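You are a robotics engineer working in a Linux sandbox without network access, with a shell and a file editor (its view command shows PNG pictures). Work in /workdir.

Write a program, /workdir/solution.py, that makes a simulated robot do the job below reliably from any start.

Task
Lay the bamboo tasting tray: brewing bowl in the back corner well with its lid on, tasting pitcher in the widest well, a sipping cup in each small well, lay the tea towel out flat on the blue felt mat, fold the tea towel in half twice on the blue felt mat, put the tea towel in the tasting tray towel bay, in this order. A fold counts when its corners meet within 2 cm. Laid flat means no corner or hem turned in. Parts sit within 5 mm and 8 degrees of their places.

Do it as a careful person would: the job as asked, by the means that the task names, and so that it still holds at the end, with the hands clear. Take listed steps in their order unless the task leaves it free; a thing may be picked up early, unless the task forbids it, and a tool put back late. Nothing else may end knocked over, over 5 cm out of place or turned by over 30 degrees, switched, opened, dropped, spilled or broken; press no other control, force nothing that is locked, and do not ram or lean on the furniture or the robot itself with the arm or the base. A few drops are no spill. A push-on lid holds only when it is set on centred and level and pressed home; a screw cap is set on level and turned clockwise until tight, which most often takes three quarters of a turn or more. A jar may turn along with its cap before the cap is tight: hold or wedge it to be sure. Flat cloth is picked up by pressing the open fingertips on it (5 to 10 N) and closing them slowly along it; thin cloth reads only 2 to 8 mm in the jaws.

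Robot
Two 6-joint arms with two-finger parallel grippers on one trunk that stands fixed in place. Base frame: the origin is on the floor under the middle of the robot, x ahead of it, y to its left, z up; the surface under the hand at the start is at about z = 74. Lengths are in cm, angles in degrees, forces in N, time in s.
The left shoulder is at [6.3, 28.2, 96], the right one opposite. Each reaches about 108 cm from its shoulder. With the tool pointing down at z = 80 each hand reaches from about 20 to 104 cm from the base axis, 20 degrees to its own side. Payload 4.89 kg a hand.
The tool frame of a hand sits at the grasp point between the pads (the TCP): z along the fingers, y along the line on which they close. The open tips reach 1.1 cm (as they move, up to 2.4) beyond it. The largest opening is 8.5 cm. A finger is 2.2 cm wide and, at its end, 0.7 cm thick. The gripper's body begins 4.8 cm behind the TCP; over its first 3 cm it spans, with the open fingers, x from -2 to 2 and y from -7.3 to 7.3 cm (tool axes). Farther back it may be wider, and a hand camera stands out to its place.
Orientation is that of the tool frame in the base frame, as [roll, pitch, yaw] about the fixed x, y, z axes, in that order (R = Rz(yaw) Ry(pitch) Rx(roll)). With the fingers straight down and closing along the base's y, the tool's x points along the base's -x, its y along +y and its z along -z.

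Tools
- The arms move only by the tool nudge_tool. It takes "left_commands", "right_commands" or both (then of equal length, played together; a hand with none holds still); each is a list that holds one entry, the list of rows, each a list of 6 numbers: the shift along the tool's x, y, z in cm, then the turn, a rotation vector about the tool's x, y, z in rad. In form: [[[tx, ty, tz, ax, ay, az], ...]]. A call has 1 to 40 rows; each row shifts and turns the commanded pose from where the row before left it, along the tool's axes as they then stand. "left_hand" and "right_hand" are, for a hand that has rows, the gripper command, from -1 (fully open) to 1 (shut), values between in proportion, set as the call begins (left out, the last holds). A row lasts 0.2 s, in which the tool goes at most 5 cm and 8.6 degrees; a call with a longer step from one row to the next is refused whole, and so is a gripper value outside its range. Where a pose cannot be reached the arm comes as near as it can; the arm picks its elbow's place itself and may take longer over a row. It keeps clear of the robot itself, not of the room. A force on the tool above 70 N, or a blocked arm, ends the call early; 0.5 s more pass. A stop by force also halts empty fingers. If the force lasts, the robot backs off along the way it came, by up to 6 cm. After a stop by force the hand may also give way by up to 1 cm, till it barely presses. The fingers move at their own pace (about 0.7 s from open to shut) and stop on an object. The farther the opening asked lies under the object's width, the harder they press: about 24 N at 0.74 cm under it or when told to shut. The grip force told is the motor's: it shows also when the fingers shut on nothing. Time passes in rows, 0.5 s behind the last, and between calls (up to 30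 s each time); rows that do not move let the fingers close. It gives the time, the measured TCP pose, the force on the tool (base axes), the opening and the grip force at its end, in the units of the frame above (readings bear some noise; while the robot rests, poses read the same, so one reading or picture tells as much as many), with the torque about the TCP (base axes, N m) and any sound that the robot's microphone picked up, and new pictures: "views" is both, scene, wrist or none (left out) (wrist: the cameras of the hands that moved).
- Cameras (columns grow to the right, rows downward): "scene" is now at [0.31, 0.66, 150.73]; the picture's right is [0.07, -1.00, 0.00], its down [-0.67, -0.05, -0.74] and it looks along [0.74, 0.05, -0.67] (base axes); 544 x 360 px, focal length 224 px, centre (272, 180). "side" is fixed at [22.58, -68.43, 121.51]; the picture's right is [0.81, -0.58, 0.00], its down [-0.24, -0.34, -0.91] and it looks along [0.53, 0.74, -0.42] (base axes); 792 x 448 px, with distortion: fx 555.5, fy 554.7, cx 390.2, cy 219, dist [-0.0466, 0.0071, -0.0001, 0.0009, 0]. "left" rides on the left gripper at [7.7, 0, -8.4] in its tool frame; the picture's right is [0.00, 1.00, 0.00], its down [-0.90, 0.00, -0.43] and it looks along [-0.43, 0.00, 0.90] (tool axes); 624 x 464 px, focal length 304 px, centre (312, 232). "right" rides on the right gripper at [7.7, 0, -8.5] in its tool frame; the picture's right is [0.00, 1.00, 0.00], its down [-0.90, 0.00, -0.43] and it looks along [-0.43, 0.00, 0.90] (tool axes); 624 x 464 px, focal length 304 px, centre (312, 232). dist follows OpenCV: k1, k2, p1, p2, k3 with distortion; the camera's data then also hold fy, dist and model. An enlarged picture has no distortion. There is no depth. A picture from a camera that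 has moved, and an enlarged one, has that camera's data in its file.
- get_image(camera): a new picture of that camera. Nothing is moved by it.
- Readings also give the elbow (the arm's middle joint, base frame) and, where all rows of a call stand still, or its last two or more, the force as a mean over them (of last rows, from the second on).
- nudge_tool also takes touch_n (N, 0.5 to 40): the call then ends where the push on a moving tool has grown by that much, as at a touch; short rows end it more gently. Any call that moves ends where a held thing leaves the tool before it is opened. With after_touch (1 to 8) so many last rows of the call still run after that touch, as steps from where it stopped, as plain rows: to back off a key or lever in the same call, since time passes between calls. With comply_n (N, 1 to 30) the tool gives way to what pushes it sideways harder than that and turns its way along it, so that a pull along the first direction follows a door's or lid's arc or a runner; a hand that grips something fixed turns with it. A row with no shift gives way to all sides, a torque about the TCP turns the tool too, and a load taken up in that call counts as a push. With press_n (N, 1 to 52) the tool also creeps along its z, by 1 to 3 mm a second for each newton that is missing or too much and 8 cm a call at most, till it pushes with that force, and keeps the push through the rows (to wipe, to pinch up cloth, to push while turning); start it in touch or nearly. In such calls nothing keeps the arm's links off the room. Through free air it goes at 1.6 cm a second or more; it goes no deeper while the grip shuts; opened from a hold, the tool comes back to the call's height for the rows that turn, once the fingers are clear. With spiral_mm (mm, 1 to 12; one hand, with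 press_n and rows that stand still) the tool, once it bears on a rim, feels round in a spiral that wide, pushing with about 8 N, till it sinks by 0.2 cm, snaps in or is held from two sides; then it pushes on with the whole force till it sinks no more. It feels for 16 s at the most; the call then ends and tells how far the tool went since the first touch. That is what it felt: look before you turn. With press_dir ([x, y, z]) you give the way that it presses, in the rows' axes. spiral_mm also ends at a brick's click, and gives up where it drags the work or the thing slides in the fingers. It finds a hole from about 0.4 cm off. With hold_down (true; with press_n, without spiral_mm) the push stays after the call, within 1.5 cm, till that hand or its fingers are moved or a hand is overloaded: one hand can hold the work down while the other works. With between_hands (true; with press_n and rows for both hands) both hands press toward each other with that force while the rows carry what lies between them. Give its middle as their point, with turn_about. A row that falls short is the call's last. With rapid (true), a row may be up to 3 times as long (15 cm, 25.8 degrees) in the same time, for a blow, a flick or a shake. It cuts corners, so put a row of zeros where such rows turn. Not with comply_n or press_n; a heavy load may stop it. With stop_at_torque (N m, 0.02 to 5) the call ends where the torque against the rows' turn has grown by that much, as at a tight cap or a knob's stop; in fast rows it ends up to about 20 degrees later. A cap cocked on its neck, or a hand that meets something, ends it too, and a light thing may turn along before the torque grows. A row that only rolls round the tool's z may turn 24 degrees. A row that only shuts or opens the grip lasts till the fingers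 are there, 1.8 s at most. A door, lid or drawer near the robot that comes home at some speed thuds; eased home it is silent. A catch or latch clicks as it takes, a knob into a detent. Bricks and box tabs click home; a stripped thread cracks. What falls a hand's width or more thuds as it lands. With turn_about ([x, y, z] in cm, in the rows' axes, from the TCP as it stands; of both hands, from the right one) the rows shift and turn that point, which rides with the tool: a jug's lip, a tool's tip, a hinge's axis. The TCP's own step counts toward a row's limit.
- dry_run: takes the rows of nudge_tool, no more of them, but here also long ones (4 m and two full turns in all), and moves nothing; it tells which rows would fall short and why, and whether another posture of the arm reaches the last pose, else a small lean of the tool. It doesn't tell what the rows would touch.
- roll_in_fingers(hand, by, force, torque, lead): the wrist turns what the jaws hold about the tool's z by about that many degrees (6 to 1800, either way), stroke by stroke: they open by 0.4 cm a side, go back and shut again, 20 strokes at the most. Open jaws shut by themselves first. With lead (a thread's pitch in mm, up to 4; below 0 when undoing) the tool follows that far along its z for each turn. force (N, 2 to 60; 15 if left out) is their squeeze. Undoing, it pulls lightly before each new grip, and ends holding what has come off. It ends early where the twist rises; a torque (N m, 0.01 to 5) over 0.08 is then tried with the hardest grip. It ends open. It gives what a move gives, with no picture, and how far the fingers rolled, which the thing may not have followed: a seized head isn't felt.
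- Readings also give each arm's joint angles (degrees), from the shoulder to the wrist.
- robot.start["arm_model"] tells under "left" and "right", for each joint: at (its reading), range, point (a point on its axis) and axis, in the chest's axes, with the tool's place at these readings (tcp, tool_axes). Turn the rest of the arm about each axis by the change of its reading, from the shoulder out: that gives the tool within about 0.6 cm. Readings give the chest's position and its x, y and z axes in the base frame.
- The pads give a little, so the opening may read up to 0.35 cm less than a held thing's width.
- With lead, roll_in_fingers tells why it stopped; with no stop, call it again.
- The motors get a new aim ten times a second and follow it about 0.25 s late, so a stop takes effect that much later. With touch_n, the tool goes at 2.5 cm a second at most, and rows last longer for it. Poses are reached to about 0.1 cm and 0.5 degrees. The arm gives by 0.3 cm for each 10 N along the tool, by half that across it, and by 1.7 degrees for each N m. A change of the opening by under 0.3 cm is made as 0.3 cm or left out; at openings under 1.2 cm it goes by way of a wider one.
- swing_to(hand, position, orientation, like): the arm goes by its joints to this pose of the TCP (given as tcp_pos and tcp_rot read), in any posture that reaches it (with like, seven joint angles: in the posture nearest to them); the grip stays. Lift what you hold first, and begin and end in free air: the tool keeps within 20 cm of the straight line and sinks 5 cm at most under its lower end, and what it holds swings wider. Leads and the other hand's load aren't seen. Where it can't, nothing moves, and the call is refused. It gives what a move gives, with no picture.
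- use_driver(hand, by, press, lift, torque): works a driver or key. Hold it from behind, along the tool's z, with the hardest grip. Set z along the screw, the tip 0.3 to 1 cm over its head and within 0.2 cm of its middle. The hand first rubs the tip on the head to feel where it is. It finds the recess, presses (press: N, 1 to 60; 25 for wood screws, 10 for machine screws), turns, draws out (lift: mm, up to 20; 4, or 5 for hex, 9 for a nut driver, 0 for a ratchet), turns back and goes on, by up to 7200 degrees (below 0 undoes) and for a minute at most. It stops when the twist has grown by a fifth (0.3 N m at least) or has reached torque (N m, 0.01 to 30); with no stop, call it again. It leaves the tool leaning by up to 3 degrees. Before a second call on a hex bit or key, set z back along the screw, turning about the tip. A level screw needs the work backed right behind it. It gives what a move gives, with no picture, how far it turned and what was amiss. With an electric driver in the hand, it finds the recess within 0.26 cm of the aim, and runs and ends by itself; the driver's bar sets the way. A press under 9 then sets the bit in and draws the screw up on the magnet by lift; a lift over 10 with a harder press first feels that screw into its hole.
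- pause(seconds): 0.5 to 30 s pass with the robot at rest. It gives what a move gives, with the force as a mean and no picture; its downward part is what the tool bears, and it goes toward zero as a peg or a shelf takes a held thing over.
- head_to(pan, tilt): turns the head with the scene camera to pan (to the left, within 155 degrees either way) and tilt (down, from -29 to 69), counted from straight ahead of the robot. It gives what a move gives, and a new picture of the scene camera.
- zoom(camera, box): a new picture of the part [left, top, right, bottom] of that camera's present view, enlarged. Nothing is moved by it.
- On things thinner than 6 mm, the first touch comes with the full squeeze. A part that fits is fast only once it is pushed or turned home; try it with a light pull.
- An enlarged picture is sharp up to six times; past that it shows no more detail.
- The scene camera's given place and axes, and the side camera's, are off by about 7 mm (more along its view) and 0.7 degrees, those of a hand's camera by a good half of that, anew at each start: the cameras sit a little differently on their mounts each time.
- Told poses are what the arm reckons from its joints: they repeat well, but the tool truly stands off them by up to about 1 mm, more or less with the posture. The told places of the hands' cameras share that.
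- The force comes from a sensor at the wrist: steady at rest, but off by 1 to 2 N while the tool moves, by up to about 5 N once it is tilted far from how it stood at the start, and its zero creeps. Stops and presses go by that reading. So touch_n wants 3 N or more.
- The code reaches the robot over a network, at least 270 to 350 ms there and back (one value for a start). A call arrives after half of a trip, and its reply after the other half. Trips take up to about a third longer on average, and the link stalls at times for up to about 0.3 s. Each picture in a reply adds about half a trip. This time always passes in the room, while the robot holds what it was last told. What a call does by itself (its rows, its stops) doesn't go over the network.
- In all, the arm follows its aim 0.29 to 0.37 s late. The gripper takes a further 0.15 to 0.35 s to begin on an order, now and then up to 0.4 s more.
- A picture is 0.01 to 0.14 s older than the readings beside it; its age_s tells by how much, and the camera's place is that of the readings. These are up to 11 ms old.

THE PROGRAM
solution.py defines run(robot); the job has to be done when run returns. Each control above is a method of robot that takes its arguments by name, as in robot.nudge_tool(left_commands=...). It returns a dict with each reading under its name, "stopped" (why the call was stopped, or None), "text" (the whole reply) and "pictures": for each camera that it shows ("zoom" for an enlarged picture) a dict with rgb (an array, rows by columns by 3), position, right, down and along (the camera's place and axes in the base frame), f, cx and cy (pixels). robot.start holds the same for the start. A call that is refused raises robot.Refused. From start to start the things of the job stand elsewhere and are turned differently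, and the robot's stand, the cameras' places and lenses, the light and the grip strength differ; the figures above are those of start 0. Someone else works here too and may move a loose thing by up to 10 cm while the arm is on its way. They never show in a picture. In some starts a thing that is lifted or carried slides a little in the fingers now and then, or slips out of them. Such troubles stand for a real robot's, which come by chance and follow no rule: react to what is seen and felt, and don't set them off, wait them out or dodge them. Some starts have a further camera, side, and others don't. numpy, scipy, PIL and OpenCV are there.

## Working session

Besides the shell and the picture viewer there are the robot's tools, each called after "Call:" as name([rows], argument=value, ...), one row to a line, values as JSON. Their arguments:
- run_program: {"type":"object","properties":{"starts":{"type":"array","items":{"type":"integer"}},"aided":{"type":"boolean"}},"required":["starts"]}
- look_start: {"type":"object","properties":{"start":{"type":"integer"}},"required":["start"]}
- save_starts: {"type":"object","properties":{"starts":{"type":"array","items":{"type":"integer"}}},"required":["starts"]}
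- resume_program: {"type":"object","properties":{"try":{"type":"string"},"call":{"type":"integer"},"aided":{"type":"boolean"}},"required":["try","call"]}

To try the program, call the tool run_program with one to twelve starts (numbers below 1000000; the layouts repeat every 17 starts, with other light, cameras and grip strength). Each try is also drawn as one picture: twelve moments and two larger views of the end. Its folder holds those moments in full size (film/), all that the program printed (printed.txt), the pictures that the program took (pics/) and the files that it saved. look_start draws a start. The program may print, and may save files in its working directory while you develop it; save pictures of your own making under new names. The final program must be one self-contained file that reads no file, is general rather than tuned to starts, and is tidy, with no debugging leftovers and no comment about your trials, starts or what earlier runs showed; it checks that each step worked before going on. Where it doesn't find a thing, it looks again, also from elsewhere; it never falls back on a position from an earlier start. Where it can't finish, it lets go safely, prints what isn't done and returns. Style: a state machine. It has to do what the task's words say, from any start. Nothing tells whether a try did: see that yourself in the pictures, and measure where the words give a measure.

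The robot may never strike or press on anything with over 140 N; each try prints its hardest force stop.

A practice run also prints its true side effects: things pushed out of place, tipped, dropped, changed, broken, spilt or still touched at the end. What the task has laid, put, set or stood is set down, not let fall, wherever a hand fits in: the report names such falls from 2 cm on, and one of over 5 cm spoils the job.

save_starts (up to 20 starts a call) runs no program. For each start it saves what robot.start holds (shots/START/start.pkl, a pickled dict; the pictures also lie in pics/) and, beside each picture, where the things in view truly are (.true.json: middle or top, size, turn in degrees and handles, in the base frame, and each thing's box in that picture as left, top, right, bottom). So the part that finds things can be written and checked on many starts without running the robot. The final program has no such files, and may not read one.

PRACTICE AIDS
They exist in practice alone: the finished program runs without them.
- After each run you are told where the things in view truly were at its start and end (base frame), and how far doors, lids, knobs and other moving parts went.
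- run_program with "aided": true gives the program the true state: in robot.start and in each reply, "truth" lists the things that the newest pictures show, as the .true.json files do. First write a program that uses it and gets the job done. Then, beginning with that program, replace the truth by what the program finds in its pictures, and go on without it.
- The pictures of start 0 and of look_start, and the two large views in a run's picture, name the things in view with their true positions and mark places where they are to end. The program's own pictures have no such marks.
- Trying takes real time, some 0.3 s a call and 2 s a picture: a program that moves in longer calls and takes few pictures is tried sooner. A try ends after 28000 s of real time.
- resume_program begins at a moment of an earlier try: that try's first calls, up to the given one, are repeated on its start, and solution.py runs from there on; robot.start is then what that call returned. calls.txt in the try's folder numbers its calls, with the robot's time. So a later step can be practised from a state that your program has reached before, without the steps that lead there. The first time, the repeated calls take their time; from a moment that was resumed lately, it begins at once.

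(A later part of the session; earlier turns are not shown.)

Call:
run_program(starts=[40,41,42,43,44,45,46,47,48,49,50,51], aided=true)

```text
start 40: the program ran to its end; ended at 290 s after 141 calls; force stops 0; side effects: none; picture: runs/014_start40/film.png
truly, at the start (base frame, cm): bamboo tasting tray middle [72.8, 34.3, 75.1], turned -91.0 degrees; brewing bowl middle [97.0, 44.5, 76.4], turned -24.0 degrees; tasting pitcher middle [93.6, 26.7, 76.4], turned 4.0 degrees; sipping cup middle [89.1, 18.6, 75.4], turned -23.0 degrees; sipping cup middle [103.5, 18.4, 75.4], turned -5.0 degrees; brewing bowl lid middle [95.8, 35.2, 75.3], turned 4.0 degrees; tea towel middle [77.4, -31.9, 75.4], its own corners [[80.0, -33.5, 74.1], [85.5, -37.3, 74.1], [72.6, -39.1, 74.1], [66.9, -22.2, 74.7]], 37% lying open; blue felt mat top [81.0, -5.5, 74.4], turned -90.0 degrees; tasting tray towel bay top [72.6, 27.5, 74.6], turned -91.0 degrees; bamboo size sign middle [74.0, -56.0, 80.9], turned -85.0 degrees
truly, at the end (base frame, cm): bamboo tasting tray middle [72.8, 34.3, 75.1], turned -91.0 degrees; brewing bowl middle [78.0, 47.8, 77.7], turned -11.0 degrees; tasting pitcher middle [77.8, 41.2, 77.7], turned -1.0 degrees; sipping cup middle [67.9, 47.9, 76.7], turned -37.0 degrees; sipping cup middle [67.5, 40.9, 77.0], turned 89.0 degrees; brewing bowl lid middle [77.9, 47.9, 80.8], turned 18.0 degrees; tea towel middle [77.4, -31.9, 75.4], its own corners [[80.0, -33.5, 74.1], [85.5, -37.3, 74.1], [72.6, -39.1, 74.1], [66.9, -22.2, 74.7]], 37% lying open; blue felt mat top [81.0, -5.5, 74.4], turned -90.0 degrees; tasting tray towel bay top [72.6, 27.5, 74.6], turned -91.0 degrees; bamboo size sign middle [74.0, -56.0, 80.9],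 turned -85.0 degrees; folded green t-shirt middle [74.3, -55.7, 77.1], turned -89.0 degrees; folded green t-shirt middle [75.4, -56.4, 75.0], turned -91.0 degrees; lacquer tray middle [94.5, -55.0, 74.6], turned -90.0 degrees

start 41: the program ran to its end; ended at 290 s after 141 calls; force stops 0; side effects: none; picture: runs/014_start41/film.png
truly, at the start (base frame, cm): bamboo tasting tray middle [74.0, 35.4, 75.1], turned -88.0 degrees; brewing bowl middle [92.3, 44.0, 76.4], turned 4.0 degrees; tasting pitcher middle [91.5, 27.5, 76.4], turned -6.0 degrees; sipping cup middle [90.3, 15.4, 75.4], turned -2.0 degrees; sipping cup middle [104.9, 16.1, 75.4], turned 22.0 degrees; brewing bowl lid middle [94.0, 35.7, 75.3], turned -6.0 degrees; tea towel middle [77.4, -31.9, 75.4], its own corners [[80.0, -33.5, 74.1], [85.5, -37.3, 74.1], [72.6, -39.1, 74.1], [66.9, -22.2, 74.7]], 37% lying open; blue felt mat top [81.0, -5.5, 74.4], turned -90.0 degrees; tasting tray towel bay top [74.2, 28.6, 74.6], turned -88.0 degrees
truly, at the end (base frame, cm): bamboo tasting tray middle [74.0, 35.4, 75.1], turned -88.0 degrees; brewing bowl middle [78.3, 49.0, 78.0], turned -14.0 degrees; tasting pitcher middle [78.7, 42.3, 77.7], turned 1.0 degrees; sipping cup middle [68.7, 48.9, 76.7], turned -2.0 degrees; sipping cup middle [68.5, 41.6, 77.0], turned 109.0 degrees; brewing bowl lid middle [78.7, 49.1, 81.1], turned -8.0 degrees; tea towel middle [77.4, -31.9, 75.4], its own corners [[80.0, -33.5, 74.1], [85.5, -37.3, 74.1], [72.6, -39.1, 74.1], [66.9, -22.2, 74.7]], 37% lying open; blue felt mat top [81.0, -5.5, 74.4], turned -90.0 degrees; tasting tray towel bay top [74.2, 28.6, 74.6], turned -88.0 degrees; bamboo size sign middle [74.0,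 -56.0, 80.9], turned -85.0 degrees; folded green t-shirt middle [74.3, -55.7, 77.1], turned -89.0 degrees; folded green t-shirt middle [75.4, -56.4, 75.0], turned -91.0 degrees; lacquer tray middle [94.5, -55.0, 74.6], turned -90.0 degrees

start 42: the program ran to its end; ended at 397 s after 199 calls; force stops 0; side effects: none; picture: runs/014_start42/film.png
truly, at the start (base frame, cm): bamboo tasting tray middle [74.0, 32.0, 75.1], turned -90.0 degrees; brewing bowl middle [96.0, 47.1, 76.4], turned -3.0 degrees; tasting pitcher middle [91.9, 27.1, 76.4], turned -2.0 degrees; sipping cup middle [91.3, 14.8, 75.4], turned -3.0 degrees; sipping cup middle [100.4, 12.9, 75.4], turned 26.0 degrees; brewing bowl lid middle [92.5, 35.7, 75.3], turned 27.0 degrees; tea towel middle [77.4, -31.9, 75.4], its own corners [[80.0, -33.5, 74.1], [85.5, -37.3, 74.1], [72.6, -39.1, 74.1], [66.9, -22.2, 74.7]], 37% lying open; blue felt mat top [81.0, -5.5, 74.4], turned -90.0 degrees; tasting tray towel bay top [74.0, 25.2, 74.6], turned -90.0 degrees
truly, at the end (base frame, cm): bamboo tasting tray middle [73.9, 32.0, 75.1], turned -90.0 degrees; brewing bowl middle [78.9, 45.5, 77.7], turned 59.0 degrees; tasting pitcher middle [79.9, 37.6, 78.4], turned 0.0 degrees; sipping cup middle [91.3, 14.8, 75.4], turned -3.0 degrees; sipping cup middle [100.4, 12.9, 75.4], turned 26.0 degrees; brewing bowl lid middle [78.9, 45.5, 80.8], turned 27.0 degrees; tea towel middle [77.4, -31.9, 75.4], its own corners [[80.0, -33.5, 74.1], [85.5, -37.3, 74.1], [72.6, -39.1, 74.1], [66.9, -22.2, 74.7]], 37% lying open; blue felt mat top [81.0, -5.5, 74.4], turned -90.0 degrees; tasting tray towel bay top [73.9, 25.2, 74.6], turned -90.0 degrees; bamboo size sign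 middle [74.0, -56.0, 80.9], turned -85.0 degrees; folded green t-shirt middle [74.3, -55.7, 77.1], turned -89.0 degrees; folded green t-shirt middle [75.4, -56.4, 75.0], turned -91.0 degrees; lacquer tray middle [94.5, -55.0, 74.6], turned -90.0 degrees

start 43: the program ran to its end; ended at 271 s after 141 calls; force stops 0; side effects: none; picture: runs/014_start43/film.png
truly, at the start (base frame, cm): bamboo tasting tray middle [74.6, 33.8, 75.1], turned -89.0 degrees; brewing bowl middle [97.5, 47.7, 76.4], turned -1.0 degrees; tasting pitcher middle [94.3, 27.3, 76.4], turned -4.0 degrees; sipping cup middle [91.3, 14.4, 75.4], turned -11.0 degrees; sipping cup middle [101.4, 19.7, 75.4], turned -2.0 degrees; brewing bowl lid middle [91.2, 39.7, 75.3], turned 1.0 degrees; tea towel middle [77.4, -31.9, 75.4], its own corners [[80.0, -33.5, 74.1], [85.5, -37.3, 74.1], [72.6, -39.1, 74.1], [66.9, -22.2, 74.7]], 37% lying open; blue felt mat top [81.0, -5.5, 74.4], turned -90.0 degrees; tasting tray towel bay top [74.7, 27.0, 74.6], turned -89.0 degrees
truly, at the end (base frame, cm): bamboo tasting tray middle [74.6, 33.8, 75.1], turned -89.0 degrees; brewing bowl middle [79.2, 47.5, 77.7], turned 14.0 degrees; tasting pitcher middle [79.3, 40.9, 77.7], turned -2.0 degrees; sipping cup middle [69.2, 47.2, 76.7], turned -11.0 degrees; sipping cup middle [69.4, 40.6, 76.7], turned 43.0 degrees; brewing bowl lid middle [79.1, 47.5, 80.8], turned -15.0 degrees; tea towel middle [77.4, -31.9, 75.4], its own corners [[80.0, -33.5, 74.1], [85.5, -37.3, 74.1], [72.6, -39.1, 74.1], [66.9, -22.2, 74.7]], 37% lying open; blue felt mat top [81.0, -5.5, 74.4], turned -90.0 degrees; tasting tray towel bay top [74.7, 27.0, 74.6], turned -89.0 degrees; bamboo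 size sign middle [74.0, -56.0, 80.9], turned -85.0 degrees; folded green t-shirt middle [74.3, -55.7, 77.1], turned -89.0 degrees; folded green t-shirt middle [75.4, -56.4, 75.0], turned -91.0 degrees; lacquer tray middle [94.5, -55.0, 74.6], turned -90.0 degrees

start 44: the program ran to its end; ended at 287 s after 141 calls; force stops 0; side effects: none; picture: runs/014_start44/film.png
truly, at the start (base frame, cm): bamboo tasting tray middle [72.3, 32.0, 75.1], turned -94.0 degrees; brewing bowl middle [94.5, 45.7, 76.4], turned 5.0 degrees; tasting pitcher middle [90.5, 24.4, 76.4], turned -9.0 degrees; sipping cup middle [89.6, 16.9, 75.4], turned -2.0 degrees; sipping cup middle [99.0, 15.8, 75.4], turned 11.0 degrees; brewing bowl lid middle [96.7, 35.4, 75.3], turned -15.0 degrees; tea towel middle [77.4, -31.9, 75.4], its own corners [[80.0, -33.5, 74.1], [85.5, -37.3, 74.1], [72.6, -39.1, 74.1], [66.9, -22.2, 74.7]], 37% lying open; blue felt mat top [81.0, -5.5, 74.4], turned -90.0 degrees; tasting tray towel bay top [71.8, 25.2, 74.6], turned -94.0 degrees; bamboo size sign middle [74.0, -56.0, 80.9], turned -85.0 degrees; folded green t-shirt middle [74.3, -55.7, 77.1], turned -89.0 degrees; folded green t-shirt middle [75.4, -56.4, 75.0], turned -91.0 degrees
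truly, at the end (base frame, cm): bamboo tasting tray middle [72.3, 32.0, 75.1], turned -94.0 degrees; brewing bowl middle [78.2, 45.2, 77.7], turned 5.0 degrees; tasting pitcher middle [77.7, 38.5, 77.7], turned -6.0 degrees; sipping cup middle [68.2, 45.9, 76.7], turned -33.0 degrees; sipping cup middle [67.6, 39.1, 76.8], turned 89.0 degrees; brewing bowl lid middle [78.0, 45.3, 80.8], turned 0.0 degrees; tea towel middle [77.4, -31.9, 75.4], its own corners [[80.0, -33.5, 74.1], [85.5, -37.3, 74.1], [72.6, -39.1, 74.1], [66.9, -22.2, 74.7]], 37% lying open; blue felt mat top [81.0, -5.5, 74.4], turned -90.0 degrees; tasting tray towel bay top [71.8, 25.2, 74.6], turned -94.0 degrees; bamboo size sign middle [74.0, -56.0, 80.9], turned -85.0 degrees; folded green t-shirt middle [74.3, -55.7, 77.1], turned -89.0 degrees; folded green t-shirt middle [75.4, -56.4, 75.0], turned -91.0 degrees; lacquer tray middle [94.5, -55.0, 74.6], turned -90.0 degrees

start 45: the program ran to its end; ended at 331 s after 167 calls; force stops 0; side effects: none; picture: runs/014_start45/film.png
truly, at the start (base frame, cm): bamboo tasting tray middle [73.4, 36.6, 75.1], turned -89.0 degrees; brewing bowl middle [98.4, 43.9, 76.4], turned 2.0 degrees; tasting pitcher middle [94.1, 27.2, 76.4], turned -5.0 degrees; sipping cup middle [90.1, 15.4, 75.4], turned -16.0 degrees; sipping cup middle [102.1, 9.8, 75.4], turned -13.0 degrees; brewing bowl lid middle [90.5, 35.5, 75.3], turned 1.0 degrees; tea towel middle [77.4, -31.9, 75.4], its own corners [[80.0, -33.5, 74.1], [85.5, -37.3, 74.1], [72.6, -39.1, 74.1], [66.9, -22.2, 74.7]], 37% lying open; blue felt mat top [81.0, -5.5, 74.4], turned -90.0 degrees; tasting tray towel bay top [73.6, 29.8, 74.6], turned -89.0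 degrees
truly, at the end (base frame, cm): bamboo tasting tray middle [73.4, 36.6, 75.1], turned -89.0 degrees; brewing bowl middle [77.9, 50.0, 78.0], turned 16.0 degrees; tasting pitcher middle [78.2, 43.6, 77.7], turned 0.0 degrees; sipping cup middle [68.1, 50.4, 76.8], turned -1.0 degrees; sipping cup middle [104.7, 1.4, 75.4], turned -13.0 degrees; brewing bowl lid middle [78.3, 50.1, 81.1], turned -12.0 degrees; tea towel middle [77.4, -31.9, 75.4], its own corners [[80.0, -33.5, 74.1], [85.5, -37.3, 74.1], [72.6, -39.1, 74.1], [66.9, -22.2, 74.7]], 37% lying open; blue felt mat top [81.0, -5.5, 74.4], turned -90.0 degrees; tasting tray towel bay top [73.6, 29.8, 74.6], turned -89.0 degrees; bamboo size sign middle [74.0, -56.0, 80.9], turned -85.0 degrees; folded green t-shirt middle [74.3, -55.7, 77.1], turned -89.0 degrees; folded green t-shirt middle [75.4, -56.4, 75.0], turned -91.0 degrees; lacquer tray middle [94.5, -55.0, 74.6], turned -90.0 degrees

start 46: the program ran to its end; ended at 283 s after 141 calls; force stops 0; side effects: none; picture: runs/014_start46/film.png
truly, at the start (base frame, cm): bamboo tasting tray middle [74.0, 30.4, 75.1], turned -93.0 degrees; brewing bowl middle [97.6, 45.5, 76.4], turned 23.0 degrees; tasting pitcher middle [90.8, 27.0, 76.4], turned 7.0 degrees; sipping cup middle [90.7, 15.9, 75.4], turned 9.0 degrees; sipping cup middle [101.3, 6.0, 75.4], turned 34.0 degrees; brewing bowl lid middle [95.9, 34.7, 75.3], turned 1.0 degrees; tea towel middle [77.4, -31.9, 75.4], its own corners [[80.0, -33.5, 74.1], [85.5, -37.3, 74.1], [72.6, -39.1, 74.1], [66.9, -22.2, 74.7]], 37% lying open; blue felt mat top [81.0, -5.5, 74.4], turned -90.0 degrees; tasting tray towel bay top [73.6, 23.7, 74.6], turned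 -93.0 degrees
truly, at the end (base frame, cm): bamboo tasting tray middle [74.0, 30.4, 75.1], turned -93.0 degrees; brewing bowl middle [79.7, 43.8, 77.7], turned 38.0 degrees; tasting pitcher middle [79.2, 37.3, 77.8], turned -1.0 degrees; sipping cup middle [69.8, 44.2, 76.7], turned 9.0 degrees; sipping cup middle [69.4, 37.7, 76.7], turned 109.0 degrees; brewing bowl lid middle [79.8, 43.8, 80.8], turned 15.0 degrees; tea towel middle [77.4, -31.9, 75.4], its own corners [[80.0, -33.5, 74.1], [85.5, -37.3, 74.1], [72.6, -39.1, 74.1], [66.9, -22.2, 74.7]], 37% lying open; blue felt mat top [81.0, -5.5, 74.4], turned -90.0 degrees; tasting tray towel bay top [73.6, 23.7, 74.6], turned -93.0 degrees; bamboo size sign middle [74.0, -56.0, 80.9], turned -85.0 degrees; folded green t-shirt middle [74.3, -55.7, 77.1], turned -89.0 degrees; folded green t-shirt middle [75.4, -56.4, 75.0], turned -91.0 degrees; lacquer tray middle [94.5, -55.0, 74.6], turned -90.0 degrees

start 47: the program ran to its end; ended at 282 s after 141 calls; force stops 0; side effects: none; picture: runs/014_start47/film.png
truly, at the start (base frame, cm): bamboo tasting tray middle [73.9, 32.3, 75.1], turned -85.0 degrees; brewing bowl middle [92.6, 45.8, 76.4], turned 20.0 degrees; tasting pitcher middle [90.8, 25.4, 76.4], turned 8.0 degrees; sipping cup middle [91.0, 14.0, 75.4], turned 32.0 degrees; sipping cup middle [99.7, 19.5, 75.4], turned -18.0 degrees; brewing bowl lid middle [94.6, 36.0, 75.3], turned -13.0 degrees; tea towel middle [77.4, -31.9, 75.4], its own corners [[80.0, -33.5, 74.1], [85.5, -37.3, 74.1], [72.6, -39.1, 74.1], [66.9, -22.2, 74.7]], 37% lying open; blue felt mat top [81.0, -5.5, 74.4], turned -90.0 degrees; tasting tray towel bay top [74.4, 25.5,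 74.6], turned -85.0 degrees
truly, at the end (base frame, cm): bamboo tasting tray middle [73.9, 32.3, 75.1], turned -85.0 degrees; brewing bowl middle [77.8, 46.3, 77.7], turned 20.0 degrees; tasting pitcher middle [78.2, 39.5, 77.7], turned 5.0 degrees; sipping cup middle [67.9, 45.4, 76.7], turned 31.0 degrees; sipping cup middle [68.3, 38.6, 76.7], turned 28.0 degrees; brewing bowl lid middle [77.8, 46.4, 80.8], turned -14.0 degrees; tea towel middle [77.4, -31.9, 75.4], its own corners [[80.0, -33.5, 74.1], [85.5, -37.3, 74.1], [72.6, -39.1, 74.1], [66.9, -22.2, 74.7]], 37% lying open; blue felt mat top [81.0, -5.5, 74.4], turned -90.0 degrees; tasting tray towel bay top [74.4, 25.5, 74.6], turned -85.0 degrees; bamboo size sign middle [74.0, -56.0, 80.9], turned -85.0 degrees; folded green t-shirt middle [74.3, -55.7, 77.1], turned -89.0 degrees; folded green t-shirt middle [75.4, -56.4, 75.0], turned -91.0 degrees; lacquer tray middle [94.5, -55.0, 74.6], turned -90.0 degrees

start 48: the program ran to its end; ended at 320 s after 158 calls; force stops 0; side effects: none; picture: runs/014_start48/film.png
truly, at the start (base frame, cm): bamboo tasting tray middle [72.4, 36.4, 75.1], turned -92.0 degrees; brewing bowl middle [93.6, 48.6, 76.4], turned 34.0 degrees; tasting pitcher middle [94.4, 27.0, 76.4], turned 0.0 degrees; sipping cup middle [88.9, 19.9, 75.4], turned -2.0 degrees; sipping cup middle [101.8, 10.7, 75.4], turned 26.0 degrees; brewing bowl lid middle [96.1, 37.6, 75.3], turned 14.0 degrees; tea towel middle [77.4, -31.9, 75.4], its own corners [[80.0, -33.5, 74.1], [85.5, -37.3, 74.1], [72.6, -39.1, 74.1], [66.9, -22.2, 74.7]], 37% lying open; blue felt mat top [81.0, -5.5, 74.4], turned -90.0 degrees; tasting tray towel bay top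 [72.1, 29.6, 74.6], turned -92.0 degrees
truly, at the end (base frame, cm): bamboo tasting tray middle [72.4, 36.4, 75.1], turned -92.0 degrees; brewing bowl middle [77.7, 49.7, 78.0], turned 26.0 degrees; tasting pitcher middle [77.6, 43.1, 77.7], turned -3.0 degrees; sipping cup middle [67.9, 50.1, 76.7], turned -17.0 degrees; sipping cup middle [68.0, 43.9, 76.9], turned 99.0 degrees; brewing bowl lid middle [78.0, 49.8, 81.1], turned 31.0 degrees; tea towel middle [77.4, -31.9, 75.4], its own corners [[80.0, -33.5, 74.1], [85.5, -37.3, 74.1], [72.6, -39.1, 74.1], [66.9, -22.2, 74.7]], 37% lying open; blue felt mat top [81.0, -5.5, 74.4], turned -90.0 degrees; tasting tray towel bay top [72.1, 29.6, 74.6], turned -92.0 degrees; bamboo size sign middle [74.0, -56.0, 80.9], turned -85.0 degrees; folded green t-shirt middle [74.3, -55.7, 77.1], turned -89.0 degrees; folded green t-shirt middle [75.4, -56.4, 75.0], turned -91.0 degrees; lacquer tray middle [94.5, -55.0, 74.6], turned -90.0 degrees

start 49: the program ran to its end; ended at 385 s after 195 calls; force stops 0; side effects: none; picture: runs/014_start49/film.png
truly, at the start (base frame, cm): bamboo tasting tray middle [74.5, 31.7, 75.1], turned -92.0 degrees; brewing bowl middle [91.9, 49.5, 76.4], turned 23.0 degrees; tasting pitcher middle [90.9, 27.7, 76.4], turned -5.0 degrees; sipping cup middle [90.9, 19.9, 75.4], turned -17.0 degrees; sipping cup middle [102.3, 14.4, 75.4], turned -4.0 degrees; brewing bowl lid middle [91.9, 38.4, 75.3], turned 27.0 degrees; tea towel middle [77.4, -31.9, 75.4], its own corners [[80.0, -33.5, 74.1], [85.5, -37.3, 74.1], [72.6, -39.1, 74.1], [66.9, -22.2, 74.7]], 37% lying open; blue felt mat top [81.0, -5.5, 74.4], turned -90.0 degrees; tasting tray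 towel bay top [74.3, 24.9, 74.6], turned -92.0 degrees
truly, at the end (base frame, cm): bamboo tasting tray middle [74.5, 31.7, 75.1], turned -92.0 degrees; brewing bowl middle [79.7, 44.9, 78.0], turned 22.0 degrees; tasting pitcher middle [90.9, 27.7, 76.4], turned -5.0 degrees; sipping cup middle [90.9, 19.9, 75.4], turned -17.0 degrees; sipping cup middle [102.3, 14.4, 75.4], turned -4.0 degrees; brewing bowl lid middle [80.4, 45.3, 81.0], turned 10.0 degrees; tea towel middle [77.4, -31.9, 75.4], its own corners [[80.0, -33.5, 74.1], [85.5, -37.3, 74.1], [72.6, -39.1, 74.1], [66.9, -22.2, 74.7]], 37% lying open; blue felt mat top [81.0, -5.5, 74.4], turned -90.0 degrees; tasting tray towel bay top [74.3, 24.9, 74.6], turned -92.0 degrees; bamboo size sign middle [74.0, -56.0, 80.9], turned -85.0 degrees; folded green t-shirt middle [74.3, -55.7, 77.1], turned -89.0 degrees; folded green t-shirt middle [75.4, -56.4, 75.0], turned -91.0 degrees; lacquer tray middle [94.5, -55.0, 74.6], turned -90.0 degrees

start 50: the program ran to its end; ended at 348 s after 177 calls; force stops 0; side effects: none; picture: runs/014_start50/film.png
truly, at the start (base frame, cm): bamboo tasting tray middle [72.1, 30.2, 75.1], turned -92.0 degrees; brewing bowl middle [94.3, 45.8, 76.4], turned -1.0 degrees; tasting pitcher middle [90.1, 26.1, 76.4], turned -25.0 degrees; sipping cup middle [90.1, 14.0, 75.4], turned -12.0 degrees; sipping cup middle [102.8, 13.1, 75.4], turned 21.0 degrees; brewing bowl lid middle [95.5, 36.0, 75.3], turned 27.0 degrees; tea towel middle [77.4, -31.9, 75.4], its own corners [[80.0, -33.5, 74.1], [85.5, -37.3, 74.1], [72.6, -39.1, 74.1], [66.9, -22.2, 74.7]], 37% lying open; blue felt mat top [81.0, -5.5, 74.4], turned -90.0 degrees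; tasting tray towel bay top [72.0, 23.4, 74.6], turned -92.0 degrees; bamboo size sign middle [74.0, -56.0, 80.9], turned -85.0 degrees; folded green t-shirt middle [74.3, -55.7, 77.1], turned -89.0 degrees; folded green t-shirt middle [75.4, -56.4, 75.0], turned -91.0 degrees; lacquer tray middle [94.5, -55.0, 74.6], turned -90.0 degrees
truly, at the end (base frame, cm): bamboo tasting tray middle [72.1, 30.2, 75.1], turned -92.0 degrees; brewing bowl middle [77.5, 43.5, 77.7], turned 2.0 degrees; tasting pitcher middle [77.2, 37.0, 77.7], turned 10.0 degrees; sipping cup middle [67.5, 43.9, 76.7], turned -27.0 degrees; sipping cup middle [67.6, 37.3, 76.8], turned 90.0 degrees; brewing bowl lid middle [77.4, 43.4, 80.8], turned 27.0 degrees; tea towel middle [77.4, -31.9, 75.4], its own corners [[80.0, -33.5, 74.1], [85.5, -37.3, 74.1], [72.6, -39.1, 74.1], [66.9, -22.2, 74.7]], 37% lying open; blue felt mat top [81.0, -5.5, 74.4], turned -90.0 degrees; tasting tray towel bay top [72.0, 23.4, 74.6], turned -92.0 degrees; bamboo size sign middle [74.0, -56.0, 80.9], turned -85.0 degrees; folded green t-shirt middle [74.3, -55.7, 77.1], turned -89.0 degrees; folded green t-shirt middle [75.4, -56.4, 75.0], turned -91.0 degrees; lacquer tray middle [94.5, -55.0, 74.6], turned -90.0 degrees

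start 51: the program ran to its end; ended at 313 s after 154 calls; force stops 0; side effects: none; picture: runs/014_start51/film.png
truly, at the start (base frame, cm): bamboo tasting tray middle [73.7, 30.3, 75.1], turned -91.0 degrees; brewing bowl middle [91.9, 48.8, 76.4], turned -7.0 degrees; tasting pitcher middle [90.9, 25.2, 76.4], turned -3.0 degrees; sipping cup middle [91.5, 16.2, 75.4], turned 2.0 degrees; sipping cup middle [104.1, 18.1, 75.4], turned -13.0 degrees; brewing bowl lid middle [96.8, 34.3, 75.3], turned 4.0 degrees; tea towel middle [77.4, -31.9, 75.4], its own corners [[80.0, -33.5, 74.1], [85.5, -37.3, 74.1], [72.6, -39.1, 74.1], [66.9, -22.2, 74.7]], 37% lying open; blue felt mat top [81.0, -5.5, 74.4], turned -90.0 degrees; tasting tray towel bay top [73.6, 23.5, 74.6], turned -91.0 degrees; bamboo size sign middle [74.0, -56.0, 80.9], turned -85.0 degrees; folded green t-shirt middle [74.3, -55.7, 77.1], turned -89.0 degrees; folded green t-shirt middle [75.4, -56.4, 75.0], turned -91.0 degrees; lacquer tray middle [94.5, -55.0, 74.6], turned -90.0 degrees
truly, at the end (base frame, cm): bamboo tasting tray middle [73.7, 30.3, 75.1], turned -91.0 degrees; brewing bowl middle [78.8, 43.7, 77.7], turned 7.0 degrees; tasting pitcher middle [78.6, 37.2, 77.8], turned 5.0 degrees; sipping cup middle [68.8, 43.8, 76.7], turned 61.0 degrees; sipping cup middle [68.9, 37.2, 76.7], turned 63.0 degrees; brewing bowl lid middle [78.7, 43.6, 80.8], turned 18.0 degrees; tea towel middle [77.4, -31.9, 75.4], its own corners [[80.0, -33.5, 74.1], [85.5, -37.3, 74.1], [72.6, -39.1, 74.1], [66.9, -22.2, 74.7]], 37% lying open; blue felt mat top [81.0, -5.5, 74.4], turned -90.0 degrees; tasting tray towel bay top [73.6, 23.5, 74.6], turned -91.0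 degrees; bamboo size sign middle [74.0, -56.0, 80.9], turned -85.0 degrees; folded green t-shirt middle [74.3, -55.7, 77.1], turned -89.0 degrees; folded green t-shirt middle [75.4, -56.4, 75.0], turned -91.0 degrees; lacquer tray middle [94.5, -55.0, 74.6], turned -90.0 degrees
```

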